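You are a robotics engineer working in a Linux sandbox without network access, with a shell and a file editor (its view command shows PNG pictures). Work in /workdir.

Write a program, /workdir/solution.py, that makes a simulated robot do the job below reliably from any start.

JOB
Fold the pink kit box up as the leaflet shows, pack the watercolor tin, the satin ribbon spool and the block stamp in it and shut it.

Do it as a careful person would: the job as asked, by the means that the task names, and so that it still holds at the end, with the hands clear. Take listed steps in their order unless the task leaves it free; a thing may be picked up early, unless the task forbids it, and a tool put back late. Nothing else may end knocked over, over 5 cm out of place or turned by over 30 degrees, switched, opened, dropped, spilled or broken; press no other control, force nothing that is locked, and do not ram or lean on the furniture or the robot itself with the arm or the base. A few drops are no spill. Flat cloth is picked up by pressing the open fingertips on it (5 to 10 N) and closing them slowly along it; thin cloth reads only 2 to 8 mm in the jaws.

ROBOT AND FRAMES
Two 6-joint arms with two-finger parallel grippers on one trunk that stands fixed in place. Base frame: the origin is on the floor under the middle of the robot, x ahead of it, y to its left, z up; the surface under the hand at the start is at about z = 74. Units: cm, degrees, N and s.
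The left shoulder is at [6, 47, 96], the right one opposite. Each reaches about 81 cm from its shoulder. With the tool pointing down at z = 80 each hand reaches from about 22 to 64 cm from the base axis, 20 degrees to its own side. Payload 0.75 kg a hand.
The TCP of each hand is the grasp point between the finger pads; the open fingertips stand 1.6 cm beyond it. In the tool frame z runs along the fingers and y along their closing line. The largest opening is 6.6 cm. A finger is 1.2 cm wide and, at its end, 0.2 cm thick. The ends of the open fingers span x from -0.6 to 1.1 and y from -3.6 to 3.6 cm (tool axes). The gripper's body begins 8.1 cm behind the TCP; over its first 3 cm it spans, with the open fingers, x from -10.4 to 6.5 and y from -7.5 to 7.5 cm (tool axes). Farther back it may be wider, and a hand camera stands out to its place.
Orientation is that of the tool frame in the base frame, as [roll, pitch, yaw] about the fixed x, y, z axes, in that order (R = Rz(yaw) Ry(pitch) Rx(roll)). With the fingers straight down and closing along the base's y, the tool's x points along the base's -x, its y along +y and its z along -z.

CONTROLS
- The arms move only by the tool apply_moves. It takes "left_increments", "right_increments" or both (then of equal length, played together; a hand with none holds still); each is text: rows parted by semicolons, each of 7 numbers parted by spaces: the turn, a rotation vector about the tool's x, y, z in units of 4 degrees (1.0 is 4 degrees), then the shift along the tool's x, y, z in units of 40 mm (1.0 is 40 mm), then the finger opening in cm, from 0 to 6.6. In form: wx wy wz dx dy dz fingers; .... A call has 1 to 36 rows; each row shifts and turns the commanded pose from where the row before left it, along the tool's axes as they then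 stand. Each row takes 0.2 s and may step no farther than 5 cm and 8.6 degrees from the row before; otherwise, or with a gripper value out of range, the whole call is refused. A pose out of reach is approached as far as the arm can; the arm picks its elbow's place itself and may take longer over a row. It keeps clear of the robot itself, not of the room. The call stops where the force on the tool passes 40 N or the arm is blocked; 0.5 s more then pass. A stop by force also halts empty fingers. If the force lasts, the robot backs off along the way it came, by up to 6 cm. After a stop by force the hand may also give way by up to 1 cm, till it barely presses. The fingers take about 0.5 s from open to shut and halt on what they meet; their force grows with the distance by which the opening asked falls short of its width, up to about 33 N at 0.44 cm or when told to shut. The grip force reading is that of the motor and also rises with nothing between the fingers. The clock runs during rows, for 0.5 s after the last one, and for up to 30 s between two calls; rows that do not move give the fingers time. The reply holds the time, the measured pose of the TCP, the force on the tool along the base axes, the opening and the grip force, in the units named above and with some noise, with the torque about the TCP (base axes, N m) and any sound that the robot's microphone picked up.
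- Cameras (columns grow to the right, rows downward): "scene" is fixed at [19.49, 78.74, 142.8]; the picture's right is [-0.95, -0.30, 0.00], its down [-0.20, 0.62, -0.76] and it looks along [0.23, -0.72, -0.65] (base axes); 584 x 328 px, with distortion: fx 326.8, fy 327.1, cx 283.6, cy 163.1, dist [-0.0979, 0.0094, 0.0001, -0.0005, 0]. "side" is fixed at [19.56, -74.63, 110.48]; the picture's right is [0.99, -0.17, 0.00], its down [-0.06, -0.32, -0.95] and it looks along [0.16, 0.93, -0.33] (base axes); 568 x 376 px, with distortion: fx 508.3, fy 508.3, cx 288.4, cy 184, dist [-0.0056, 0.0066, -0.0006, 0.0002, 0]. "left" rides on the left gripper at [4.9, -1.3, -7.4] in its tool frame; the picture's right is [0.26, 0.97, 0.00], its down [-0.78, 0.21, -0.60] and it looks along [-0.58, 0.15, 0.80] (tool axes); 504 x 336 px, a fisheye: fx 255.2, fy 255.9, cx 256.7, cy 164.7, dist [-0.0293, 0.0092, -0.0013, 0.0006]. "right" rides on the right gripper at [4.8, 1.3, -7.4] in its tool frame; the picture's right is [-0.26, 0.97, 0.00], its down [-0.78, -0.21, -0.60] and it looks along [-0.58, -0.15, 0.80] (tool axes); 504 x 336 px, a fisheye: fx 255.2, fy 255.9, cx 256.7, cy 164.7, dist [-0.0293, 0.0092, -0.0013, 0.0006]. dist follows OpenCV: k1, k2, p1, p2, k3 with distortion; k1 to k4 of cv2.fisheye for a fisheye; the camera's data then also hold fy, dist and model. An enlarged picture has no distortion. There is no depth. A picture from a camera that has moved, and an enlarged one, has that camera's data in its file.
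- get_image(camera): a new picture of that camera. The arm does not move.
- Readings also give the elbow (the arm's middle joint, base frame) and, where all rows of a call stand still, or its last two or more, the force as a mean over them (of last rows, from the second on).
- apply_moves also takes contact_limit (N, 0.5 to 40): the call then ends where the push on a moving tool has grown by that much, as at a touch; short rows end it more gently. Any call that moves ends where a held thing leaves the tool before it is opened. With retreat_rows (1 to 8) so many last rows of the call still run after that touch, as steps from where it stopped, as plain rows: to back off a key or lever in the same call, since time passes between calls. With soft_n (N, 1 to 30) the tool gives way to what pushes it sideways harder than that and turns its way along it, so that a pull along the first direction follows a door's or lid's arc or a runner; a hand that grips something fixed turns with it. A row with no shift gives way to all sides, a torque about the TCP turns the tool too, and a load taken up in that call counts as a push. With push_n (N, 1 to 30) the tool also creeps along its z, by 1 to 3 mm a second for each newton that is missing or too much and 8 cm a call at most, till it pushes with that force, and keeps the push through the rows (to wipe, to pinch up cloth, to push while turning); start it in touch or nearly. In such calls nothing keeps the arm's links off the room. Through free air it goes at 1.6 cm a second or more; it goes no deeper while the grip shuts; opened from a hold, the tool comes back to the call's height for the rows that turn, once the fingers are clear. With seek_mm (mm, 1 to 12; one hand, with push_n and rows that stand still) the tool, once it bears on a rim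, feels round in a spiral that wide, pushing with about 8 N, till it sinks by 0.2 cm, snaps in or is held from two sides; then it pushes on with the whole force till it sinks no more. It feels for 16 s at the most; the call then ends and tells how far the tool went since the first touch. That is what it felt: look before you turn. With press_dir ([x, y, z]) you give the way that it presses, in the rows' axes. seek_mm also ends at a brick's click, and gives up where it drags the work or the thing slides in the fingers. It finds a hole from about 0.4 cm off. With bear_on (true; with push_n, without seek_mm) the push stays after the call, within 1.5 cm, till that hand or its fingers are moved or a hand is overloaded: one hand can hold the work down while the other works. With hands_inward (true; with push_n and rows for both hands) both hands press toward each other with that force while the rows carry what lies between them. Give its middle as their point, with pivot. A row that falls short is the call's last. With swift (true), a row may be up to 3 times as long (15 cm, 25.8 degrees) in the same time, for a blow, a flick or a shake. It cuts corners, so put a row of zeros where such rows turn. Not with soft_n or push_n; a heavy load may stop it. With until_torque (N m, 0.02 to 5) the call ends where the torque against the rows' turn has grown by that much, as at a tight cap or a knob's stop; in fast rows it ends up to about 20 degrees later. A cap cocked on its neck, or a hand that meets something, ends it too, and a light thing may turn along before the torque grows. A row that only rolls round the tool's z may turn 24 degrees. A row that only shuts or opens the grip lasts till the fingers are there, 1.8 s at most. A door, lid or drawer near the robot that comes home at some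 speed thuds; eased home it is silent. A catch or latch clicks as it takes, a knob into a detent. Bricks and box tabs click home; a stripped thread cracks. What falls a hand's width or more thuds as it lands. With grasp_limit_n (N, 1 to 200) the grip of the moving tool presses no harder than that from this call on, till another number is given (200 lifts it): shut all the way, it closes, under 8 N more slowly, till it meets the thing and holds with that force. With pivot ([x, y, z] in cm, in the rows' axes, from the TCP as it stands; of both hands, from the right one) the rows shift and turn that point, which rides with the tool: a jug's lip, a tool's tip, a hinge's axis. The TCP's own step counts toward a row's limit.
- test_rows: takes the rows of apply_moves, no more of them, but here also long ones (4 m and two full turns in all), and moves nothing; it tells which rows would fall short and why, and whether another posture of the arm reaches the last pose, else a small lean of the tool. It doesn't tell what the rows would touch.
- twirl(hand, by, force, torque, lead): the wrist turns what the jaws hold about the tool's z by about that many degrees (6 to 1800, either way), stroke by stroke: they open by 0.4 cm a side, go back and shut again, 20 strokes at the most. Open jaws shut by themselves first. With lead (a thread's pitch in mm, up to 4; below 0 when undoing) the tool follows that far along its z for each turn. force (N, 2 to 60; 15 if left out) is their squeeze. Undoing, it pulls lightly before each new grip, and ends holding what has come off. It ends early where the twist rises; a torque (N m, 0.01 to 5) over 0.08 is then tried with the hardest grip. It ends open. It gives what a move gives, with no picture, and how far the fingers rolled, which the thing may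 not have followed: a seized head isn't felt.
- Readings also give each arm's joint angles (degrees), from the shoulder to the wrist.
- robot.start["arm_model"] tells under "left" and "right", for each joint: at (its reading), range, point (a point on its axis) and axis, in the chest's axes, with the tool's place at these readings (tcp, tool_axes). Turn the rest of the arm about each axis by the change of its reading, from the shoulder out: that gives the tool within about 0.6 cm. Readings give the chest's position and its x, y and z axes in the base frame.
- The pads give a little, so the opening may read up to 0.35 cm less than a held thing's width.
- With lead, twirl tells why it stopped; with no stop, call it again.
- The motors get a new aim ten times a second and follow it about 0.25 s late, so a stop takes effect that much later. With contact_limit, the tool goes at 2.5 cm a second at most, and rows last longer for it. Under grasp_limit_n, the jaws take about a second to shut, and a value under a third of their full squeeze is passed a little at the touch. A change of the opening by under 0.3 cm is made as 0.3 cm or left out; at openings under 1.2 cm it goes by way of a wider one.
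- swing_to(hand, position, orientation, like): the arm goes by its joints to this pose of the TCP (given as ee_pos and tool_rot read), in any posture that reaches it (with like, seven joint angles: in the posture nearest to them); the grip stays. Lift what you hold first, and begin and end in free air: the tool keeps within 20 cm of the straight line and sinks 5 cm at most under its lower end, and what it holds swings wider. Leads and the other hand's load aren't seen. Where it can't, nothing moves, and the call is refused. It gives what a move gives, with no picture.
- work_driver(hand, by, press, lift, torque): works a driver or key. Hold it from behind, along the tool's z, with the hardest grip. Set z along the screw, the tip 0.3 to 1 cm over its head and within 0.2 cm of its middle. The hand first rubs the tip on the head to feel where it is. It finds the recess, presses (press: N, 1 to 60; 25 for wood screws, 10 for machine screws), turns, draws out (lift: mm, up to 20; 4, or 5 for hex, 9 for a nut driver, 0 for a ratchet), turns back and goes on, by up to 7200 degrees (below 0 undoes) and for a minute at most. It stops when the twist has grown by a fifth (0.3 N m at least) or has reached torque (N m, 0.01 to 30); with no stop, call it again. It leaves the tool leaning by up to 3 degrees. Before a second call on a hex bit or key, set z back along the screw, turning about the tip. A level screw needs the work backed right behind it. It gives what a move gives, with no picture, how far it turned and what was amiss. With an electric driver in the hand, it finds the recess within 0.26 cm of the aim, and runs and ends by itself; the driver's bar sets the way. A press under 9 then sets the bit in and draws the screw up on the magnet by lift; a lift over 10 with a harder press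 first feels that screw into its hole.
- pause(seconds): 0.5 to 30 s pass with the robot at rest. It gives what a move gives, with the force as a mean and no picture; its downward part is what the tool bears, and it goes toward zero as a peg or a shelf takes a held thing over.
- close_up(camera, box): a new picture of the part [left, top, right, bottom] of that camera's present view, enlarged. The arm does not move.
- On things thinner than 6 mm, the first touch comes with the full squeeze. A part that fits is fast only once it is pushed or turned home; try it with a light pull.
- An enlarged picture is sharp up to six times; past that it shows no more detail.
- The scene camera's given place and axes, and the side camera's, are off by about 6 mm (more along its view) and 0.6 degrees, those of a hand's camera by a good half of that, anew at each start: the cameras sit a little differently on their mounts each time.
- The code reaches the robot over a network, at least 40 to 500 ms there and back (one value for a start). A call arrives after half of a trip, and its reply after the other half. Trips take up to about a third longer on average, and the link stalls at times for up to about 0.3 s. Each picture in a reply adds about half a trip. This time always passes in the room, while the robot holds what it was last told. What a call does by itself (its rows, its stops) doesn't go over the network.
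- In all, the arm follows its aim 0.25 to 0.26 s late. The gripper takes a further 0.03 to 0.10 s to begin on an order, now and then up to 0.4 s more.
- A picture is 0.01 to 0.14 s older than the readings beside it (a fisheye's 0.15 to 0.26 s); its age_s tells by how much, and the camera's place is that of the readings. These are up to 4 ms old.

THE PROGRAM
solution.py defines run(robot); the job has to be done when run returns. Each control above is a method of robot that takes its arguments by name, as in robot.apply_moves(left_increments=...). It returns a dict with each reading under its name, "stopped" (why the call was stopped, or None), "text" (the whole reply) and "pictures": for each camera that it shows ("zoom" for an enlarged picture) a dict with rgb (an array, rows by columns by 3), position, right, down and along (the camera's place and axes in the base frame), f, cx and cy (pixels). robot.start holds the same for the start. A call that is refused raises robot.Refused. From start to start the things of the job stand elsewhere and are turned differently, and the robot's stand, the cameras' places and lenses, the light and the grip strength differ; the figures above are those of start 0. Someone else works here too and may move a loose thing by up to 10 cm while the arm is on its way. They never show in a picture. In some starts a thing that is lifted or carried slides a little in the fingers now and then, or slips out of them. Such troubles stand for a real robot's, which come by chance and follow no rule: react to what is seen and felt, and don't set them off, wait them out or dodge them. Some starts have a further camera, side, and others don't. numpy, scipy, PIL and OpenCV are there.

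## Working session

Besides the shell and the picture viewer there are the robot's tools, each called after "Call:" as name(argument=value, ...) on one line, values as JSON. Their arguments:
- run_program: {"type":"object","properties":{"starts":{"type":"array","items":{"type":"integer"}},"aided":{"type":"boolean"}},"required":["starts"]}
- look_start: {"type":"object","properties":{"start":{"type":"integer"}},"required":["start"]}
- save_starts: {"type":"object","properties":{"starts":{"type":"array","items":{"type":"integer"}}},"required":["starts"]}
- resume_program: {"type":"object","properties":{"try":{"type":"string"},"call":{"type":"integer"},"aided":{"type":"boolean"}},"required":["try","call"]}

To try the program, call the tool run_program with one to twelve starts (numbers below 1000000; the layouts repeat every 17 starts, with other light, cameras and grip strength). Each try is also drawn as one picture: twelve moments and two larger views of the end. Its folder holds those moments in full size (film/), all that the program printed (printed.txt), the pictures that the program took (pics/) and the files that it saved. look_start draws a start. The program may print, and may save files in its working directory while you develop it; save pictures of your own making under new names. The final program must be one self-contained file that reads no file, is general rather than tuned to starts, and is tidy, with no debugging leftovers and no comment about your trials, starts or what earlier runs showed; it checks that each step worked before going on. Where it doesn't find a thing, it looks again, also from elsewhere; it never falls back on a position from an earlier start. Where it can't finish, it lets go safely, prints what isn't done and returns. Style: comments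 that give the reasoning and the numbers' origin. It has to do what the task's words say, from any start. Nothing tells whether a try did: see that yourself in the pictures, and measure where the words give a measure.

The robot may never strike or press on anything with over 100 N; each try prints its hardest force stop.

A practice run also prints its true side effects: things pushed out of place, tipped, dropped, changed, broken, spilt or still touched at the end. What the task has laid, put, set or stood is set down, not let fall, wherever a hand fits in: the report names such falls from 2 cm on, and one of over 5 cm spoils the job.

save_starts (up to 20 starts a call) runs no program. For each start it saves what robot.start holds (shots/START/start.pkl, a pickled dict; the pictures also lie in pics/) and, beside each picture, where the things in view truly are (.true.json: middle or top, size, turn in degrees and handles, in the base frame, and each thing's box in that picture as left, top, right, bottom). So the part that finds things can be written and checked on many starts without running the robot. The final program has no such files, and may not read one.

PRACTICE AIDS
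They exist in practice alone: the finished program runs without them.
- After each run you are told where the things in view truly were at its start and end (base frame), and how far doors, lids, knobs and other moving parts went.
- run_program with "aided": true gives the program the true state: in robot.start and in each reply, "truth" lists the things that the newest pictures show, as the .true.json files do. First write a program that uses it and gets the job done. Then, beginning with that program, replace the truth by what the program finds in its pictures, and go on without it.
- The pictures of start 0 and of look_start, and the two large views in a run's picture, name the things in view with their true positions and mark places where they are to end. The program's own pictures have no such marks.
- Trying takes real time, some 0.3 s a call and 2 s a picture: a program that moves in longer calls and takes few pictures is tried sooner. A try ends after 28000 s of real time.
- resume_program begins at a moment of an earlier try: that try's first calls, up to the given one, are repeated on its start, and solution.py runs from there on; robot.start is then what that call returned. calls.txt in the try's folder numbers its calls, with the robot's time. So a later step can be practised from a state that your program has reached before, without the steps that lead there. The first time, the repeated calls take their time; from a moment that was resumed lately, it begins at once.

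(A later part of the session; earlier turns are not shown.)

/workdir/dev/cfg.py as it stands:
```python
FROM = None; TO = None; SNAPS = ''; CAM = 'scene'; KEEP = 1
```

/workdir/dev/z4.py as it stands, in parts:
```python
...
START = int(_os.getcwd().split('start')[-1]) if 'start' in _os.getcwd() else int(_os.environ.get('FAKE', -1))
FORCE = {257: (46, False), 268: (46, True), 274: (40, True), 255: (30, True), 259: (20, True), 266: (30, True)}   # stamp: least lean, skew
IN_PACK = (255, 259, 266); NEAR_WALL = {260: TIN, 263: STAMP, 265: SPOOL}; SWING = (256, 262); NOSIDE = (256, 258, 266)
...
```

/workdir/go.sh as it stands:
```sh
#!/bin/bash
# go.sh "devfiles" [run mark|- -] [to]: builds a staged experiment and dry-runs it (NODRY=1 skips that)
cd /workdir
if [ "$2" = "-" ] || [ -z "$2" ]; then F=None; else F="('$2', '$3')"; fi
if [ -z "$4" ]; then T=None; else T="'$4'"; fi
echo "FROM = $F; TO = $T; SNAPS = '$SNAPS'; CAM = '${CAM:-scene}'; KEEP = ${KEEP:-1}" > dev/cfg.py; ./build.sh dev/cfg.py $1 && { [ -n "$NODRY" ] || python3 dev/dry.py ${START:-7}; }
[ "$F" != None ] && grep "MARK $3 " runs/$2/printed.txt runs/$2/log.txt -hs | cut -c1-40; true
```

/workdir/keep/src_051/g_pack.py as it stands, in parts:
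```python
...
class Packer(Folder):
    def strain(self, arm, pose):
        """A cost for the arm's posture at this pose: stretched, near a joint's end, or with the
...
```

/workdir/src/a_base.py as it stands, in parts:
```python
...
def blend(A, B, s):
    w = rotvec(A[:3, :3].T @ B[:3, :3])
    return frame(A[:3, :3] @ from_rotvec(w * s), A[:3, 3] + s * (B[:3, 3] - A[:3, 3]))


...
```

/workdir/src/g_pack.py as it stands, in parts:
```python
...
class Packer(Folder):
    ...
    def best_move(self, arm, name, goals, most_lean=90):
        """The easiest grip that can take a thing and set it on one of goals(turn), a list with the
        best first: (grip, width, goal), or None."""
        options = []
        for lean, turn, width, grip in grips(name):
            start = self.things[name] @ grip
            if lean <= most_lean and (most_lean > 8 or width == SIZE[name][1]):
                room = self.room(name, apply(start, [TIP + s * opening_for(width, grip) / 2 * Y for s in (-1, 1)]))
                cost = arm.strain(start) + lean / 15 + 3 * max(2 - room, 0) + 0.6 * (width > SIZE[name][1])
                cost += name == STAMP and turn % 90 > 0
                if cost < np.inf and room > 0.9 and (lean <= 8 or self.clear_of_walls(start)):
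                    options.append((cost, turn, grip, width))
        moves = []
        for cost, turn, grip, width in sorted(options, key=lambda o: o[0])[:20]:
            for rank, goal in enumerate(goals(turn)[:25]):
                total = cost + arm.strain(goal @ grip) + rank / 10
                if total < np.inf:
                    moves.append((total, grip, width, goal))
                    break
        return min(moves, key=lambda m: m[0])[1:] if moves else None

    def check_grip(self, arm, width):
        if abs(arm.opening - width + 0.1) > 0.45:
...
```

```bash
cd /workdir && V=1 FAKE=274 START=2 ./go.sh "dev/z1.py dev/z4.py" 2>&1 | grep -E "!! move_thing" | cut -c1-130; python3 - <<'E'
p='src/g_pack.py'; s=open(p).read()
old=s[s.index("        moves = []\n"):s.index("        return min(moves")]
new='''        moves = []
        for cost, turn, grip, width in sorted(options, key=lambda o: o[0])[:20]:
            for rank, goal in enumerate(goals(turn)[:25]):
                total = cost + arm.strain(goal @ grip) + rank / 10
                # A steep lean may straighten the wrist on the way, where it would spin round.
                on_the_way = [blend(self.things[name], goal, s) @ grip for s in (0.25, 0.5, 0.75) if grip[2, 2] > -0.9]
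                if total < np.inf and all(arm.strain(T) < np.inf for T in on_the_way):
                    moves.append((total, grip, width, goal))
                    break
'''
open(p,'w').write(s.replace(old,new))
E
for F in 274:2 257:2 1:2 1:13; do V=1 FAKE=${F%:*} START=${F#*:} ./go.sh "dev/z1.py dev/z4.py" 2>&1 | grep -E "move left stamp|FORCED|dry|Error|XX|step" | cut -c1-110; done
```

```text
  !! move_thing:2333/move_thing:1787 table 1.6 left row 2/4 q [ 21.  66.  49.  52.  46. -85.]
  !! move_thing:2333/move_thing:1789 table 1.6 left row 0/7 q [ 21.  66.  49.  52.  46. -85.]
  !! move_thing:2333/move_thing:1803 step -67.0 left row 10/15 q [ 50.  45.  87. -25.   4.  25.]
  !! move_thing:2333/move_thing:1804 table 1.5 left row 3/5 q [ 62.  50.  84. -83.  17.  98.]
  !! move_thing:2333/move_thing:1813 table 1.5 left row 0/10 q [ 62.  50.  84. -83.  17.  98.]
   move left stamp [63.5 11. ] lean 46 -> [44. -8.] 90 ([63.5, 11.0, 74.8], -95.0, 0) True
   FORCED True {'name': 'block stamp', 'centre': [63.5, 11.0, 74.8], 'size': [5.5, 3.6, 1.7], 'yaw': -95.0, 't
  !! pinch:2000/pinch_up:1369 step -23.9 left row 13/26 q [ 46.  39.  98. -70.  18.  15.]
  !! pinch:2000/pinch_up:1372 step -27.9 left row 6/12 q [ 44.  35.  94. -32.  23. -24.]
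  !! bend:1985/fold_over:1403 step -33.2 left row 32/35 q [ 33.  25. 121. -44.  19. -18.]
dry ok: 208 moves, 794 s
   move left stamp [63.5 11. ] lean 46 -> [41. -4.] 60 ([63.5, 11.0, 74.8], -95.0, 0) True
   FORCED True {'name': 'block stamp', 'centre': [63.5, 11.0, 74.8], 'size': [5.5, 3.6, 1.7], 'yaw': -95.0, 't
  !! pinch:2000/pinch_up:1369 step -23.9 left row 13/26 q [ 46.  39.  98. -70.  18.  15.]
  !! pinch:2000/pinch_up:1372 step -27.9 left row 6/12 q [ 44.  35.  94. -32.  23. -24.]
  !! bend:1985/fold_over:1403 step -33.2 left row 32/35 q [ 33.  25. 121. -44.  19. -18.]
dry ok: 208 moves, 794 s
   move left stamp [63.5 11. ] lean 40 -> [41. -4.] 60 ([63.5, 11.0, 74.8], -95.0, 0) True
  !! pinch:2000/pinch_up:1369 step -23.9 left row 13/26 q [ 46.  39.  98. -70.  18.  15.]
  !! pinch:2000/pinch_up:1372 step -27.9 left row 6/12 q [ 44.  35.  94. -32.  23. -24.]
  !! bend:1985/fold_over:1403 step -33.2 left row 32/35 q [ 33.  25. 121. -44.  19. -18.]
dry ok: 208 moves, 793 s
  !! look_round:1941/rest:1101 step -27.3 right row 0/13 q [58. 40. 43. -1. 98. 58.]
   move left stamp [64.2 12.4] lean 30 -> [38. -2.] 30 ([64.2, 12.4, 74.8], -129.0, 0) True
  !! pinch:2000/pinch_up:1369 step -22.4 left row 13/26 q [ 46.  40.  97. -66.  21.  10.]
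  !! pinch:2000/pinch_up:1372 step -26.0 left row 6/12 q [ 44.  36.  93. -31.  26. -25.]
  !! bend:1985/fold_over:1403 step -31.0 left row 32/35 q [ 33.  26. 120. -42.  22. -20.]
dry ok: 223 moves, 840 s
```

```bash
cd /workdir && sed -i 's/268: (46, True)/268: (46, False)/' dev/z4.py && NODRY=1 KEEP=0 ./go.sh "dev/z1.py dev/z4.py"; cp -r src keep/src_099; tail -3 solution.py | cut -c1-100
```

```text
            for arm in (self.left, self.right): self.went_well(self.swing_home, arm); print('   swun
            self.rest(self.left, self.right); self.see(self.left, self.right)
        super().back_ears()
```

Call:
run_program(starts=[255,256,257,258,259,260,262,263,265,266,268,274], aided=true)

```text
start 255: the program ran to its end; ended at 1108 s after 485 calls; force stops 0; side effects: none; picture: runs/099_start255/film.png
truly, at the start (base frame, cm): pink kit box middle [34.3, 12.3, 74.1], turned 0.0 degrees; watercolor tin middle [30.4, -16.0, 74.8], turned 59.0 degrees; pink kit box inside top [34.3, 12.5, 74.3], turned 0.0 degrees; satin ribbon spool middle [50.9, -9.7, 74.8], turned -133.0 degrees; block stamp middle [52.4, -24.3, 74.8], turned -85.0 degrees; pink kit box front wall middle [34.3, 1.5, 74.1], turned to -0.0 degrees (shut 90.0, open 0.0); pink kit box wall top middle [34.3, -2.0, 74.1], turned to -0.0 degrees (shut 90.0, open 0.0); pink kit box left side middle [22.5, 12.3, 74.1], turned to -0.0 degrees (shut 90.0, open 0.0); pink kit box right side middle [46.1, 12.3, 74.1], turned to -0.0 degrees (shut 90.0, open 0.0); pink kit box left front ear middle [22.5, 2.0, 74.1], turned to -0.0 degrees (shut 90.0, open 0.0); pink kit box right front ear middle [46.1, 2.0, 74.1], turned to -0.0 degrees (shut 90.0, open 0.0);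 pink kit box inner wall middle [34.3, -5.5, 74.1], turned to -0.0 degrees (shut 90.0, open 0.0); pink kit box back wall middle [34.3, 23.1, 74.1], turned to -0.0 degrees (shut 90.0, open 0.0); pink kit box left back ear middle [22.5, 22.6, 74.1], turned to 0.0 degrees (shut 90.0, open 0.0); pink kit box right back ear middle [46.1, 22.6, 74.1], turned to 0.0 degrees (shut 90.0, open 0.0); pink kit box lid middle [34.3, 33.4, 74.1], turned to -0.0 degrees (shut 90.0, open 0.0)
truly, at the end (base frame, cm): pink kit box middle [39.1, -3.8, 74.1], turned 1.0 degrees; watercolor tin middle [36.8, -3.8, 75.1], turned 91.0 degrees; pink kit box inside top [39.1, -3.6, 74.3], turned 1.0 degrees; satin ribbon spool middle [42.0, -0.3, 75.1], turned -62.0 degrees; block stamp middle [42.6, -6.7, 75.1], turned -89.0 degrees; pink kit box wall top middle [39.2, -11.1, 80.5], turned to 82.5 degrees (shut 90.0, open 0.0); pink kit box left front ear middle [33.6, -11.2, 77.2], turned to 89.6 degrees (shut 90.0, open 0.0); pink kit box front wall middle [39.3, -11.5, 77.3], turned to 89.6 degrees (shut 90.0, open 0.0); pink kit box inner wall middle [39.2, -10.8, 77.4], turned to 96.8 degrees (shut 90.0, open 0.0); pink kit box lid flap middle [39.2, -10.3, 77.7], turned to 87.6 degrees (shut 90.0, open 0.0); pink kit box right front ear middle [44.9, -11.0, 77.3], turned to 89.6 degrees (shut 90.0, open 0.0); pink kit box lid middle [39.1, -3.1, 80.4], turned to 92.3 degrees (shut 90.0, open 0.0); pink kit box left lid wing middle [31.0, -3.5, 78.0], turned to 92.7 degrees (shut 90.0, open 0.0); pink kit box left side middle [30.5, -3.9, 77.3], turned to 91.0 degrees (shut 90.0, open 0.0); pink kit box right lid wing middle [47.3, -3.3, 78.0], turned to 91.5 degrees (shut 90.0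, open 0.0); pink kit box right side middle [47.7, -3.7, 77.3], turned to 90.9 degrees (shut 90.0, open 0.0)
truly, parts that move: pink kit box front wall turns from 90 (shut) to 0 (open) degrees: -0 at the start, -0.2 to 90.4 on the way, 89.6 at the end; pink kit box wall top turns from 90 (shut) to 0 (open) degrees: -0 at the start, -0.4 to 97 on the way, 82.5 at the end; pink kit box left side turns from 90 (shut) to 0 (open) degrees: -0 at the start, -0 to 159.6 on the way, 91 at the end; pink kit box right side turns from 90 (shut) to 0 (open) degrees: -0 at the start, -0 to 160.4 on the way, 90.9 at the end; pink kit box left front ear turns from 90 (shut) to 0 (open) degrees: -0 at the start, -73.4 to 154.3 on the way, 89.6 at the end; pink kit box right front ear turns from 90 (shut) to 0 (open) degrees: -0 at the start, -75.8 to 151.5 on the way, 89.6 at the end; pink kit box inner wall turns from 90 (shut) to 0 (open) degrees: -0 at the start, -0 to 110.2 on the way, 96.8 at the end; pink kit box back wall turns from 90 (shut) to 0 (open) degrees: -0 at the start, -1.9 to 90.4 on the way, 88 at the end

start 256: the program ran to its end; ended at 1110 s after 410 calls; force stops 0; side effects: none; picture: runs/099_start256/film.png
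truly, at the start (base frame, cm): pink kit box middle [37.3, 11.4, 74.1], turned -25.0 degrees; watercolor tin middle [34.4, -20.7, 74.8], turned 73.0 degrees; pink kit box inside top [37.4, 11.6, 74.3], turned -25.0 degrees; satin ribbon spool middle [57.6, -26.6, 74.8], turned 1.0 degrees; block stamp middle [44.9, -19.6, 74.8], turned 173.0 degrees; pink kit box left side middle [26.6, 16.4, 74.1], turned to -0.0 degrees (shut 90.0, open 0.0); pink kit box front wall middle [32.8, 1.6, 74.1], turned to -0.0 degrees (shut 90.0, open 0.0); pink kit box left front ear middle [22.3, 7.0, 74.1], turned to -0.0 degrees (shut 90.0, open 0.0); pink kit box back wall middle [41.8, 21.3, 74.1], turned to -0.0 degrees (shut 90.0, open 0.0); pink kit box left back ear middle [30.9, 25.7, 74.1], turned to 0.0 degrees (shut 90.0, open 0.0); pink kit box wall top middle [31.3, -1.6, 74.1], turned to -0.0 degrees (shut 90.0, open 0.0); pink kit box right side middle [48.0, 6.5, 74.1], turned to -0.0 degrees (shut 90.0, open 0.0); pink kit box inner wall middle [29.9, -4.7, 74.1], turned to -0.0 degrees (shut 90.0, open 0.0); pink kit box right front ear middle [43.7, -2.8, 74.1], turned to -0.0 degrees (shut 90.0, open 0.0); pink kit box right back ear middle [52.3, 15.8, 74.1], turned to 0.0 degrees (shut 90.0, open 0.0); pink kit box lid middle [46.1, 30.6, 74.1], turned to -0.0 degrees (shut 90.0, open 0.0)
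truly, at the end (base frame, cm): pink kit box middle [39.5, -3.4, 74.1], turned 1.0 degrees; watercolor tin middle [36.9, -3.6, 75.1], turned 92.0 degrees; pink kit box inside top [39.5, -3.2, 74.3], turned 1.0 degrees; satin ribbon spool middle [42.4, 0.0, 75.1], turned 72.0 degrees; block stamp middle [42.8, -6.2, 75.1], turned -90.0 degrees; pink kit box wall top middle [39.7, -10.7, 80.5], turned to 88.8 degrees (shut 90.0, open 0.0); pink kit box left front ear middle [34.0, -10.9, 77.3], turned to 89.6 degrees (shut 90.0, open 0.0); pink kit box front wall middle [39.7, -11.1, 77.3], turned to 89.6 degrees (shut 90.0, open 0.0); pink kit box inner wall middle [39.7, -10.3, 77.4], turned to 90.5 degrees (shut 90.0, open 0.0); pink kit box lid flap middle [39.7, -9.9, 77.6], turned to 87.3 degrees (shut 90.0, open 0.0); pink kit box right front ear middle [45.3, -10.6, 77.3], turned to 89.6 degrees (shut 90.0, open 0.0); pink kit box lid middle [39.5, -2.7, 80.4], turned to 92.6 degrees (shut 90.0, open 0.0); pink kit box left lid wing middle [31.6, -3.2, 78.0], turned to 96.3 degrees (shut 90.0, open 0.0); pink kit box left side middle [30.9, -3.6, 77.3], turned to 90.5 degrees (shut 90.0, open 0.0); pink kit box right lid wing middle [47.3, -2.8, 78.0], turned to 98.2 degrees (shut 90.0, open 0.0); pink kit box right side middle [48.1, -3.1, 77.3], turned to 90.8 degrees (shut 90.0, open 0.0)
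truly, parts that move: pink kit box left side turns from 90 (shut) to 0 (open) degrees: -0 at the start, -0 to 160.1 on the way, 90.5 at the end; pink kit box front wall turns from 90 (shut) to 0 (open) degrees: -0 at the start, -0.1 to 90.5 on the way, 89.6 at the end; pink kit box left front ear turns from 90 (shut) to 0 (open) degrees: -0 at the start, -74.8 to 148.9 on the way, 89.6 at the end; pink kit box back wall turns from 90 (shut) to 0 (open) degrees: -0 at the start, -1.9 to 90.4 on the way, 88.1 at the end; pink kit box left back ear turns from 90 (shut) to 0 (open) degrees: 0 at the start, -73.3 to 149.6 on the way, 89.5 at the end; pink kit box wall top turns from 90 (shut) to 0 (open) degrees: -0 at the start, -0.1 to 97 on the way, 88.8 at the end; pink kit box right side turns from 90 (shut) to 0 (open) degrees: -0 at the start, -0 to 160.7 on the way, 90.8 at the end; pink kit box inner wall turns from 90 (shut) to 0 (open) degrees: -0 at the start, -0 to 109.5 on the way, 90.5 at the end

start 257: the program ran to its end; ended at 1019 s after 474 calls; force stops 0; side effects: none; picture: runs/099_start257/film.png
truly, at the start (base frame, cm): pink kit box middle [40.9, 20.8, 74.1], turned 12.0 degrees; watercolor tin middle [52.5, -16.2, 74.8], turned -168.0 degrees; pink kit box inside top [40.9, 21.0, 74.3], turned 12.0 degrees; satin ribbon spool middle [45.8, -6.5, 74.8], turned 116.0 degrees; block stamp middle [63.5, 11.0, 74.8], turned -95.0 degrees; pink kit box back wall middle [38.8, 31.4, 74.1], turned to -0.0 degrees (shut 90.0, open 0.0); pink kit box left back ear middle [27.3, 28.5, 74.1], turned to 0.0 degrees (shut 90.0, open 0.0); pink kit box left side middle [29.3, 18.4, 74.1], turned to -0.0 degrees (shut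 90.0, open 0.0); pink kit box right back ear middle [50.4, 33.2, 74.1], turned to 0.0 degrees (shut 90.0, open 0.0); pink kit box lid middle [36.7, 41.5, 74.1], turned to -0.0 degrees (shut 90.0, open 0.0); pink kit box right side middle [52.5, 23.2, 74.1], turned to -0.0 degrees (shut 90.0, open 0.0); pink kit box front wall middle [43.1, 10.2, 74.1], turned to -0.0 degrees (shut 90.0, open 0.0); pink kit box left lid wing middle [26.3, 39.7, 74.1], turned to 0.0 degrees (shut 90.0, open 0.0); pink kit box left front ear middle [31.4, 8.4, 74.1], turned to -0.0 degrees (shut 90.0, open 0.0); pink kit box inner wall middle [44.5, 3.4, 74.1], turned to -0.0 degrees (shut 90.0, open 0.0); pink kit box wall top middle [43.8, 6.8, 74.1], turned to -0.0 degrees (shut 90.0, open 0.0)
truly, at the end (base frame, cm): pink kit box middle [39.1, -3.9, 74.1], turned 1.0 degrees; watercolor tin middle [36.6, -4.0, 75.1], turned -89.0 degrees; pink kit box inside top [39.1, -3.7, 74.3], turned 1.0 degrees; satin ribbon spool middle [41.9, -0.3, 75.1], turned -173.0 degrees; block stamp middle [42.5, -6.5, 75.1], turned -89.0 degrees; pink kit box wall top middle [39.2, -11.2, 80.5], turned to 85.1 degrees (shut 90.0, open 0.0); pink kit box left front ear middle [33.6, -11.3, 77.2], turned to 89.6 degrees (shut 90.0, open 0.0); pink kit box front wall middle [39.2, -11.6, 77.3], turned to 89.6 degrees (shut 90.0, open 0.0); pink kit box lid flap middle [39.2, -10.4, 77.8], turned to 87.9 degrees (shut 90.0, open 0.0); pink kit box inner wall middle [39.2, -10.8, 77.4], turned to 94.2 degrees (shut 90.0, open 0.0); pink kit box right front ear middle [44.9, -11.1, 77.2], turned to 89.6 degrees (shut 90.0, open 0.0); pink kit box lid middle [39.1, -3.2, 80.5], turned to 91.9 degrees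 (shut 90.0, open 0.0); pink kit box left lid wing middle [31.1, -3.6, 78.1], turned to 94.4 degrees (shut 90.0, open 0.0); pink kit box left side middle [30.5, -4.0, 77.3], turned to 91.2 degrees (shut 90.0, open 0.0); pink kit box right lid wing middle [47.1, -3.4, 78.1], turned to 95.9 degrees (shut 90.0, open 0.0); pink kit box right side middle [47.7, -3.7, 77.3], turned to 91.2 degrees (shut 90.0, open 0.0)
truly, parts that move: pink kit box back wall turns from 90 (shut) to 0 (open) degrees: -0 at the start, -1.9 to 90.4 on the way, 88 at the end; pink kit box left back ear turns from 90 (shut) to 0 (open) degrees: 0 at the start, -71.3 to 153.5 on the way, 89.5 at the end; pink kit box left side turns from 90 (shut) to 0 (open) degrees: -0 at the start, -0.1 to 159 on the way, 91.2 at the end; pink kit box right back ear turns from 90 (shut) to 0 (open) degrees: 0 at the start, -76.4 to 154.1 on the way, 89.5 at the end; pink kit box lid turns from 90 (shut) to 0 (open) degrees: -0 at the start, -2.6 to 91.9 on the way, 91.9 at the end; pink kit box right side turns from 90 (shut) to 0 (open) degrees: -0 at the start, -0 to 160.6 on the way, 91.2 at the end; pink kit box front wall turns from 90 (shut) to 0 (open) degrees: -0 at the start, -0.1 to 90.6 on the way, 89.6 at the end; pink kit box left lid wing turns from 90 (shut) to 0 (open) degrees: 0 at the start, 0 to 160.2 on the way, 94.4 at the end

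start 258: the program ran to its end; ended at 1118 s after 450 calls; force stops 0; side effects: none; picture: runs/099_start258/film.png
truly, at the start (base frame, cm): pink kit box middle [39.8, 20.7, 74.1], turned -6.0 degrees; watercolor tin middle [38.8, -8.5, 74.8], turned 122.0 degrees; pink kit box inside top [39.8, 20.9, 74.3], turned -6.0 degrees; satin ribbon spool middle [57.6, -9.4, 74.8], turned -13.0 degrees; block stamp middle [33.0, -29.0, 74.8], turned 132.0 degrees; pink kit box inner wall middle [38.0, 3.1, 74.1], turned to -0.0 degrees (shut 90.0, open 0.0); pink kit box left front ear middle [27.0, 11.8, 74.1], turned to -0.0 degrees (shut 90.0, open 0.0); pink kit box wall top middle [38.3, 6.5, 74.1], turned to -0.0 degrees (shut 90.0, open 0.0); pink kit box front wall middle [38.7, 10.0, 74.1], turned to -0.0 degrees (shut 90.0, open 0.0); pink kit box left side middle [28.1, 22.0, 74.1], turned to -0.0 degrees (shut 90.0, open 0.0); pink kit box right front ear middle [50.5, 9.3, 74.1], turned to -0.0 degrees (shut 90.0, open 0.0); pink kit box left back ear middle [29.2, 32.2, 74.1], turned to 0.0 degrees (shut 90.0, open 0.0); pink kit box right side middle [51.6, 19.5, 74.1], turned to -0.0 degrees (shut 90.0, open 0.0); pink kit box back wall middle [41.0, 31.5, 74.1], turned to -0.0 degrees (shut 90.0, open 0.0)
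truly, at the end (base frame, cm): pink kit box middle [38.9, -3.7, 74.1], turned 0.0 degrees; watercolor tin middle [36.2, -3.8, 75.1], turned 91.0 degrees; pink kit box inside top [38.9, -3.6, 74.3], turned 0.0 degrees; satin ribbon spool middle [41.6, 0.0, 75.1], turned 57.0 degrees; block stamp middle [42.1, -6.4, 75.1], turned -90.0 degrees; pink kit box wall top middle [38.9, -11.1, 80.5], turned to 83.2 degrees (shut 90.0, open 0.0); pink kit box left front ear middle [33.2, -11.1, 77.3], turned to 89.6 degrees (shut 90.0, open 0.0); pink kit box front wall middle [38.9, -11.4, 77.3], turned to 89.6 degrees (shut 90.0, open 0.0); pink kit box inner wall middle [38.9, -10.7, 77.4], turned to 96.1 degrees (shut 90.0, open 0.0); pink kit box lid flap middle [38.9, -10.3, 77.5], turned to 87.1 degrees (shut 90.0, open 0.0); pink kit box right front ear middle [44.5, -11.0, 77.2], turned to 89.6 degrees (shut 90.0, open 0.0); pink kit box lid middle [38.9, -3.0, 80.3], turned to 92.8 degrees (shut 90.0, open 0.0); pink kit box left lid wing middle [30.9, -3.4, 78.0], turned to 96.3 degrees (shut 90.0, open 0.0); pink kit box left side middle [30.2, -3.8, 77.3], turned to 90.3 degrees (shut 90.0, open 0.0); pink kit box right lid wing middle [46.7, -3.3, 78.0], turned to 99.2 degrees (shut 90.0, open 0.0); pink kit box right side middle [47.5, -3.7, 77.3], turned to 91.1 degrees (shut 90.0, open 0.0)
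truly, parts that move: pink kit box inner wall turns from 90 (shut) to 0 (open) degrees: -0 at the start, -0 to 109.3 on the way, 96.1 at the end; pink kit box left front ear turns from 90 (shut) to 0 (open) degrees: -0 at the start, -76.3 to 151 on the way, 89.6 at the end; pink kit box wall top turns from 90 (shut) to 0 (open) degrees: -0 at the start, -0 to 97.1 on the way, 83.2 at the end; pink kit box front wall turns from 90 (shut) to 0 (open) degrees: -0 at the start, -0.1 to 90.4 on the way, 89.6 at the end; pink kit box left side turns from 90 (shut) to 0 (open) degrees: -0 at the start, -0 to 160.6 on the way, 90.3 at the end; pink kit box right front ear turns from 90 (shut) to 0 (open) degrees: -0 at the start, -76.4 to 154.4 on the way, 89.6 at the end; pink kit box left back ear turns from 90 (shut) to 0 (open) degrees: 0 at the start, -74.7 to 152 on the way, 89.5 at the end; pink kit box right side turns from 90 (shut) to 0 (open) degrees: -0 at the start, -0 to 160.6 on the way, 91.1 at the end

start 259: the program ran to its end; ended at 1058 s after 443 calls; force stops 0; side effects: none; picture: runs/099_start259/film.png
truly, at the start (base frame, cm): pink kit box middle [40.0, 17.1, 74.1], turned -1.0 degrees; watercolor tin middle [35.5, -28.4, 74.8], turned -122.0 degrees; pink kit box inside top [40.0, 17.3, 74.3], turned -1.0 degrees; satin ribbon spool middle [40.8, -12.3, 74.8], turned 35.0 degrees; block stamp middle [59.0, -21.4, 74.8], turned 18.0 degrees; pink kit box front wall middle [39.8, 6.3, 74.1], turned to -0.0 degrees (shut 90.0, open 0.0); pink kit box left side middle [28.2, 17.3, 74.1], turned to -0.0 degrees (shut 90.0, open 0.0); pink kit box wall top middle [39.7, 2.8, 74.1], turned to -0.0 degrees (shut 90.0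, open 0.0); pink kit box left front ear middle [28.0, 7.0, 74.1], turned to -0.0 degrees (shut 90.0, open 0.0); pink kit box back wall middle [40.2, 27.9, 74.1], turned to -0.0 degrees (shut 90.0, open 0.0); pink kit box right side middle [51.8, 16.9, 74.1], turned to -0.0 degrees (shut 90.0, open 0.0); pink kit box inner wall middle [39.7, -0.7, 74.1], turned to -0.0 degrees (shut 90.0, open 0.0); pink kit box right front ear middle [51.6, 6.6, 74.1], turned to -0.0 degrees (shut 90.0, open 0.0); pink kit box left back ear middle [28.4, 27.6, 74.1], turned to 0.0 degrees (shut 90.0, open 0.0); pink kit box right back ear middle [52.0, 27.1, 74.1], turned to 0.0 degrees (shut 90.0, open 0.0); pink kit box lid middle [40.4, 38.2, 74.1], turned to 0.0 degrees (shut 90.0, open 0.0)
truly, at the end (base frame, cm): pink kit box middle [39.4, -3.0, 74.1], turned 2.0 degrees; watercolor tin middle [36.7, -2.9, 75.1], turned -88.0 degrees; pink kit box inside top [39.4, -2.8, 74.3], turned 2.0 degrees; satin ribbon spool middle [42.2, 0.8, 75.1], turned 106.0 degrees; block stamp middle [42.6, -5.5, 75.1], turned 92.0 degrees; pink kit box wall top middle [39.6, -10.3, 80.5], turned to 89.1 degrees (shut 90.0, open 0.0); pink kit box left front ear middle [34.0, -10.5, 77.2], turned to 89.6 degrees (shut 90.0, open 0.0); pink kit box front wall middle [39.6, -10.7, 77.3], turned to 89.6 degrees (shut 90.0, open 0.0); pink kit box lid flap middle [39.6, -9.5, 77.7], turned to 87.6 degrees (shut 90.0, open 0.0); pink kit box inner wall middle [39.6, -10.0, 77.3], turned to 90.2 degrees (shut 90.0, open 0.0); pink kit box right front ear middle [45.3, -10.1, 77.2], turned to 89.6 degrees (shut 90.0, open 0.0); pink kit box lid middle [39.4, -2.3, 80.4], turned to 92.2 degrees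 (shut 90.0, open 0.0); pink kit box left lid wing middle [31.4, -2.9, 78.0], turned to 94.9 degrees (shut 90.0, open 0.0); pink kit box left side middle [30.8, -3.3, 77.3], turned to 91.2 degrees (shut 90.0, open 0.0); pink kit box right lid wing middle [47.4, -2.4, 78.0], turned to 94.0 degrees (shut 90.0, open 0.0); pink kit box right side middle [48.0, -2.7, 77.3], turned to 91.1 degrees (shut 90.0, open 0.0)
truly, parts that move: pink kit box front wall turns from 90 (shut) to 0 (open) degrees: -0 at the start, -0.1 to 90.5 on the way, 89.6 at the end; pink kit box left side turns from 90 (shut) to 0 (open) degrees: -0 at the start, -0 to 159.9 on the way, 91.2 at the end; pink kit box wall top turns from 90 (shut) to 0 (open) degrees: -0 at the start, -0.1 to 97.3 on the way, 89.1 at the end; pink kit box left front ear turns from 90 (shut) to 0 (open) degrees: -0 at the start, -74.2 to 154.3 on the way, 89.6 at the end; pink kit box back wall turns from 90 (shut) to 0 (open) degrees: -0 at the start, -1.9 to 90.4 on the way, 88 at the end; pink kit box right side turns from 90 (shut) to 0 (open) degrees: -0 at the start, -0 to 160.8 on the way, 91.1 at the end; pink kit box inner wall turns from 90 (shut) to 0 (open) degrees: -0 at the start, -0 to 109.4 on the way, 90.2 at the end; pink kit box right front ear turns from 90 (shut) to 0 (open) degrees: -0 at the start, -76.9 to 153.2 on the way, 89.6 at the end

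start 260: the program ran to its end; ended at 1014 s after 476 calls; force stops 0; side effects: none; picture: runs/099_start260/film.png
truly, at the start (base frame, cm): pink kit box middle [38.0, 11.0, 74.1], turned 1.0 degrees; watercolor tin middle [38.4, -21.9, 74.8], turned 172.0 degrees; pink kit box inside top [38.0, 11.2, 74.3], turned 1.0 degrees; satin ribbon spool middle [53.6, -11.0, 74.8], turned -19.0 degrees; block stamp middle [56.0, -22.8, 74.8], turned -151.0 degrees; pink kit box left side middle [26.2, 10.8, 74.1], turned to -0.0 degrees (shut 90.0, open 0.0); pink kit box left back ear middle [26.0, 21.0, 74.1], turned to 0.0 degrees (shut 90.0, open 0.0); pink kit box back wall middle [37.8, 21.8, 74.1], turned to -0.0 degrees (shut 90.0, open 0.0); pink kit box left front ear middle [26.4, 0.5, 74.1], turned to -0.0 degrees (shut 90.0, open 0.0); pink kit box front wall middle [38.2, 0.2, 74.1], turned to -0.0 degrees (shut 90.0, open 0.0); pink kit box wall top middle [38.3, -3.3, 74.1], turned to -0.0 degrees (shut 90.0, open 0.0); pink kit box right side middle [49.8, 11.2, 74.1], turned to -0.0 degrees (shut 90.0, open 0.0); pink kit box right back ear middle [49.6, 21.5, 74.1], turned to 0.0 degrees (shut 90.0, open 0.0); pink kit box left lid wing middle [27.0, 32.3, 74.1], turned to 0.0 degrees (shut 90.0, open 0.0); pink kit box lid middle [37.6, 32.1, 74.1], turned to 0.0 degrees (shut 90.0, open 0.0); pink kit box inner wall middle [38.3, -6.8, 74.1], turned to -0.0 degrees (shut 90.0, open 0.0)
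truly, at the end (base frame, cm): pink kit box middle [38.9, -3.5, 74.1], turned 1.0 degrees; watercolor tin middle [36.1, -3.5, 75.1], turned -88.0 degrees; pink kit box inside top [38.9, -3.3, 74.3], turned 1.0 degrees; satin ribbon spool middle [41.7, -0.2, 75.1], turned 52.0 degrees; block stamp middle [41.8, -6.0, 75.1], turned -89.0 degrees; pink kit box wall top middle [39.1, -10.9, 80.5], turned to 85.8 degrees (shut 90.0, open 0.0); pink kit box left front ear middle [33.4, -11.0, 77.3], turned to 89.6 degrees (shut 90.0, open 0.0); pink kit box front wall middle [39.1, -11.2, 77.3], turned to 89.6 degrees (shut 90.0, open 0.0); pink kit box lid flap middle [39.1, -10.0, 77.8], turned to 88.0 degrees (shut 90.0, open 0.0); pink kit box inner wall middle [39.1, -10.5, 77.4], turned to 93.5 degrees (shut 90.0, open 0.0); pink kit box right front ear middle [44.8, -10.7, 77.3], turned to 89.6 degrees (shut 90.0, open 0.0); pink kit box lid middle [38.9, -2.8, 80.5], turned to 91.9 degrees (shut 90.0, open 0.0); pink kit box left lid wing middle [31.1, -3.4, 78.1], turned to 97.8 degrees (shut 90.0, open 0.0); pink kit box left side middle [30.3, -3.7, 77.3], turned to 90.2 degrees (shut 90.0, open 0.0); pink kit box right lid wing middle [46.9, -3.0, 78.1], turned to 96.6 degrees (shut 90.0, open 0.0); pink kit box right side middle [47.6, -3.3, 77.3], turned to 90.6 degrees (shut 90.0, open 0.0)
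truly, parts that move: pink kit box left side turns from 90 (shut) to 0 (open) degrees: -0 at the start, -0 to 159.8 on the way, 90.2 at the end; pink kit box left back ear turns from 90 (shut) to 0 (open) degrees: 0 at the start, -73.9 to 153.9 on the way, 89.5 at the end; pink kit box back wall turns from 90 (shut) to 0 (open) degrees: -0 at the start, -1.9 to 90.4 on the way, 88 at the end; pink kit box left front ear turns from 90 (shut) to 0 (open) degrees: -0 at the start, -73.9 to 151.3 on the way, 89.6 at the end; pink kit box front wall turns from 90 (shut) to 0 (open) degrees: -0 at the start, -0.1 to 90.4 on the way, 89.6 at the end; pink kit box wall top turns from 90 (shut) to 0 (open) degrees: -0 at the start, -0.1 to 97 on the way, 85.8 at the end; pink kit box right side turns from 90 (shut) to 0 (open) degrees: -0 at the start, -0 to 160.6 on the way, 90.6 at the end; pink kit box right back ear turns from 90 (shut) to 0 (open) degrees: 0 at the start, -75.2 to 152.7 on the way, 89.5 at the end

start 262: the program ran to its end; ended at 1002 s after 416 calls; force stops 0; side effects: none; picture: runs/099_start262/film.png
truly, at the start (base frame, cm): pink kit box middle [41.5, 5.9, 74.1], turned 18.0 degrees; watercolor tin middle [62.1, -23.8, 74.8], turned 171.0 degrees; pink kit box inside top [41.4, 6.0, 74.3], turned 18.0 degrees; satin ribbon spool middle [41.2, -23.2, 74.8], turned 92.0 degrees; block stamp middle [38.3, -32.3, 74.8], turned -90.0 degrees; pink kit box left side middle [30.2, 2.2, 74.1], turned to -0.0 degrees (shut 90.0, open 0.0); pink kit box left front ear middle [33.4, -7.6, 74.1], turned to -0.0 degrees (shut 90.0, open 0.0); pink kit box left back ear middle [27.1, 12.0, 74.1], turned to 0.0 degrees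 (shut 90.0, open 0.0); pink kit box front wall middle [44.8, -4.4, 74.1], turned to -0.0 degrees (shut 90.0, open 0.0); pink kit box back wall middle [38.1, 16.2, 74.1], turned to -0.0 degrees (shut 90.0, open 0.0); pink kit box wall top middle [45.9, -7.8, 74.1], turned to -0.0 degrees (shut 90.0, open 0.0); pink kit box inner wall middle [47.0, -11.0, 74.1], turned to -0.0 degrees (shut 90.0, open 0.0); pink kit box right side middle [52.7, 9.5, 74.1], turned to -0.0 degrees (shut 90.0, open 0.0); pink kit box right front ear middle [55.9, -0.3, 74.1], turned to -0.0 degrees (shut 90.0, open 0.0); pink kit box right back ear middle [49.5, 19.3, 74.1], turned to 0.0 degrees (shut 90.0, open 0.0); pink kit box left lid wing middle [24.8, 23.0, 74.1], turned to 0.0 degrees (shut 90.0, open 0.0)
truly, at the end (base frame, cm): pink kit box middle [39.5, -3.2, 74.1], turned 2.0 degrees; watercolor tin middle [37.0, -3.4, 75.1], turned -88.0 degrees; pink kit box inside top [39.5, -3.0, 74.3], turned 2.0 degrees; satin ribbon spool middle [42.3, 0.3, 75.1], turned -37.0 degrees; block stamp middle [42.8, -6.1, 75.1], turned -88.0 degrees; pink kit box wall top middle [39.7, -10.5, 80.5], turned to 85.4 degrees (shut 90.0, open 0.0); pink kit box left front ear middle [34.1, -10.7, 77.2], turned to 89.6 degrees (shut 90.0, open 0.0); pink kit box front wall middle [39.7, -10.9, 77.3], turned to 89.6 degrees (shut 90.0, open 0.0); pink kit box lid flap middle [39.7, -9.7, 77.8], turned to 87.9 degrees (shut 90.0, open 0.0); pink kit box inner wall middle [39.7, -10.1, 77.4], turned to 93.9 degrees (shut 90.0, open 0.0); pink kit box right front ear middle [45.4, -10.4, 77.3], turned to 89.6 degrees (shut 90.0, open 0.0); pink kit box lid middle [39.5, -2.5, 80.5], turned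 to 91.9 degrees (shut 90.0, open 0.0); pink kit box left lid wing middle [31.5, -3.0, 78.1], turned to 93.7 degrees (shut 90.0, open 0.0); pink kit box left side middle [30.9, -3.4, 77.3], turned to 91.2 degrees (shut 90.0, open 0.0); pink kit box right lid wing middle [47.4, -2.6, 78.1], turned to 97.6 degrees (shut 90.0, open 0.0); pink kit box right side middle [48.1, -2.9, 77.3], turned to 90.4 degrees (shut 90.0, open 0.0)
truly, parts that move: pink kit box left side turns from 90 (shut) to 0 (open) degrees: -0 at the start, -0 to 160.6 on the way, 91.2 at the end; pink kit box left front ear turns from 90 (shut) to 0 (open) degrees: -0 at the start, -76.4 to 152.2 on the way, 89.6 at the end; pink kit box left back ear turns from 90 (shut) to 0 (open) degrees: 0 at the start, -75.4 to 153.2 on the way, 89.5 at the end; pink kit box front wall turns from 90 (shut) to 0 (open) degrees: -0 at the start, -0.1 to 90.8 on the way, 89.6 at the end; pink kit box back wall turns from 90 (shut) to 0 (open) degrees: -0 at the start, -1.9 to 90.4 on the way, 88 at the end; pink kit box wall top turns from 90 (shut) to 0 (open) degrees: -0 at the start, -0 to 97 on the way, 85.4 at the end; pink kit box inner wall turns from 90 (shut) to 0 (open) degrees: -0 at the start, -0 to 109.4 on the way, 93.9 at the end; pink kit box right side turns from 90 (shut) to 0 (open) degrees: -0 at the start, -0 to 160.4 on the way, 90.4 at the end

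start 263: the program ran to its end; ended at 940 s after 441 calls; force stops 0; side effects: none; picture: runs/099_start263/film.png
truly, at the start (base frame, cm): pink kit box middle [44.2, 10.5, 74.1], turned -7.0 degrees; watercolor tin middle [56.1, -33.9, 74.8], turned -48.0 degrees; pink kit box inside top [44.2, 10.7, 74.3], turned -7.0 degrees; satin ribbon spool middle [58.5, -19.9, 74.8], turned -115.0 degrees; block stamp middle [41.5, -21.3, 74.8], turned 42.0 degrees; pink kit box inner wall middle [41.9, -7.1, 74.1], turned to -0.0 degrees (shut 90.0, open 0.0); pink kit box wall top middle [42.3, -3.7, 74.1], turned to -0.0 degrees (shut 90.0, open 0.0); pink kit box left side middle [32.4, 12.0, 74.1], turned to -0.0 degrees (shut 90.0, open 0.0); pink kit box left front ear middle [31.1, 1.9, 74.1], turned to -0.0 degrees (shut 90.0, open 0.0); pink kit box front wall middle [42.8, -0.2, 74.1], turned to -0.0 degrees (shut 90.0, open 0.0); pink kit box left back ear middle [33.8, 22.2, 74.1], turned to 0.0 degrees (shut 90.0, open 0.0); pink kit box right front ear middle [54.5, -1.2, 74.1], turned to -0.0 degrees (shut 90.0, open 0.0); pink kit box back wall middle [45.5, 21.3, 74.1], turned to -0.0 degrees (shut 90.0, open 0.0); pink kit box left lid wing middle [36.4, 33.2, 74.1], turned to 0.0 degrees (shut 90.0, open 0.0); pink kit box right side middle [55.9, 9.0, 74.1], turned to -0.0 degrees (shut 90.0, open 0.0); pink kit box lid middle [46.9, 31.5, 74.1], turned to 0.0 degrees (shut 90.0, open 0.0)
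truly, at the end (base frame, cm): pink kit box middle [39.5, -3.5, 74.1], turned 1.0 degrees; watercolor tin middle [36.5, -3.2, 75.1], turned 91.0 degrees; pink kit box inside top [39.5, -3.3, 74.3], turned 1.0 degrees; satin ribbon spool middle [42.0, 0.4, 75.1], turned -45.0 degrees; block stamp middle [42.4, -6.4, 75.1], turned 90.0 degrees; pink kit box wall top middle [39.6, -10.8, 80.5], turned to 87.9 degrees (shut 90.0, open 0.0); pink kit box left front ear middle [33.9, -10.9, 77.3], turned to 89.6 degrees (shut 90.0, open 0.0); pink kit box front wall middle [39.6, -11.1, 77.3], turned to 89.6 degrees (shut 90.0, open 0.0); pink kit box lid flap middle [39.6, -10.0, 77.8], turned to 88.0 degrees (shut 90.0, open 0.0); pink kit box inner wall middle [39.6, -10.4, 77.4], turned to 91.4 degrees (shut 90.0, open 0.0); pink kit box right front ear middle [45.2, -10.7, 77.2], turned to 89.6 degrees (shut 90.0, open 0.0); pink kit box lid middle [39.5, -2.7, 80.5], turned to 91.8 degrees (shut 90.0, open 0.0); pink kit box left lid wing middle [31.5, -3.2, 78.1], turned to 95.7 degrees (shut 90.0, open 0.0); pink kit box left side middle [30.9, -3.6, 77.3], turned to 90.3 degrees (shut 90.0, open 0.0); pink kit box right lid wing middle [47.4, -3.0, 78.1], turned to 97.2 degrees (shut 90.0, open 0.0); pink kit box right side middle [48.1, -3.3, 77.3], turned to 91.2 degrees (shut 90.0, open 0.0)
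truly, parts that move: pink kit box inner wall turns from 90 (shut) to 0 (open) degrees: -0 at the start, -0 to 110.9 on the way, 91.4 at the end; pink kit box wall top turns from 90 (shut) to 0 (open) degrees: -0 at the start, -0.1 to 97.1 on the way, 87.9 at the end; pink kit box left side turns from 90 (shut) to 0 (open) degrees: -0 at the start, -0.1 to 160.6 on the way, 90.3 at the end; pink kit box left front ear turns from 90 (shut) to 0 (open) degrees: -0 at the start, -76.4 to 153.3 on the way, 89.6 at the end; pink kit box front wall turns from 90 (shut) to 0 (open) degrees: -0 at the start, -0.1 to 90.5 on the way, 89.6 at the end; pink kit box left back ear turns from 90 (shut) to 0 (open) degrees: 0 at the start, -74.9 to 151.2 on the way, 89.5 at the end; pink kit box right front ear turns from 90 (shut) to 0 (open) degrees: -0 at the start, -76.9 to 152.2 on the way, 89.6 at the end; pink kit box back wall turns from 90 (shut) to 0 (open) degrees: -0 at the start, -1.9 to 90.4 on the way, 88 at the end

start 265: the program ran to its end; ended at 975 s after 460 calls; force stops 0; side effects: none; picture: runs/099_start265/film.png
truly, at the start (base frame, cm): pink kit box middle [41.7, 11.7, 74.1], turned -2.0 degrees; watercolor tin middle [53.8, -24.9, 74.8], turned -170.0 degrees; pink kit box inside top [41.7, 11.9, 74.3], turned -2.0 degrees; satin ribbon spool middle [57.9, -10.7, 74.8], turned 66.0 degrees; block stamp middle [38.1, -21.1, 74.8], turned -156.0 degrees; pink kit box left front ear middle [29.6, 1.8, 74.1], turned to -0.0 degrees (shut 90.0, open 0.0); pink kit box front wall middle [41.4, 0.9, 74.1], turned to -0.0 degrees (shut 90.0, open 0.0); pink kit box left side middle [29.9, 12.1, 74.1], turned to -0.0 degrees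 (shut 90.0, open 0.0); pink kit box wall top middle [41.3, -2.6, 74.1], turned to -0.0 degrees (shut 90.0, open 0.0); pink kit box inner wall middle [41.2, -6.0, 74.1], turned to -0.0 degrees (shut 90.0, open 0.0); pink kit box left back ear middle [30.2, 22.3, 74.1], turned to 0.0 degrees (shut 90.0, open 0.0); pink kit box back wall middle [42.0, 22.6, 74.1], turned to -0.0 degrees (shut 90.0, open 0.0); pink kit box right front ear middle [53.2, 1.1, 74.1], turned to -0.0 degrees (shut 90.0, open 0.0); pink kit box right side middle [53.5, 11.4, 74.1], turned to -0.0 degrees (shut 90.0, open 0.0); pink kit box right back ear middle [53.8, 21.7, 74.1], turned to 0.0 degrees (shut 90.0, open 0.0); pink kit box left lid wing middle [31.7, 33.5, 74.1], turned to 0.0 degrees (shut 90.0, open 0.0)
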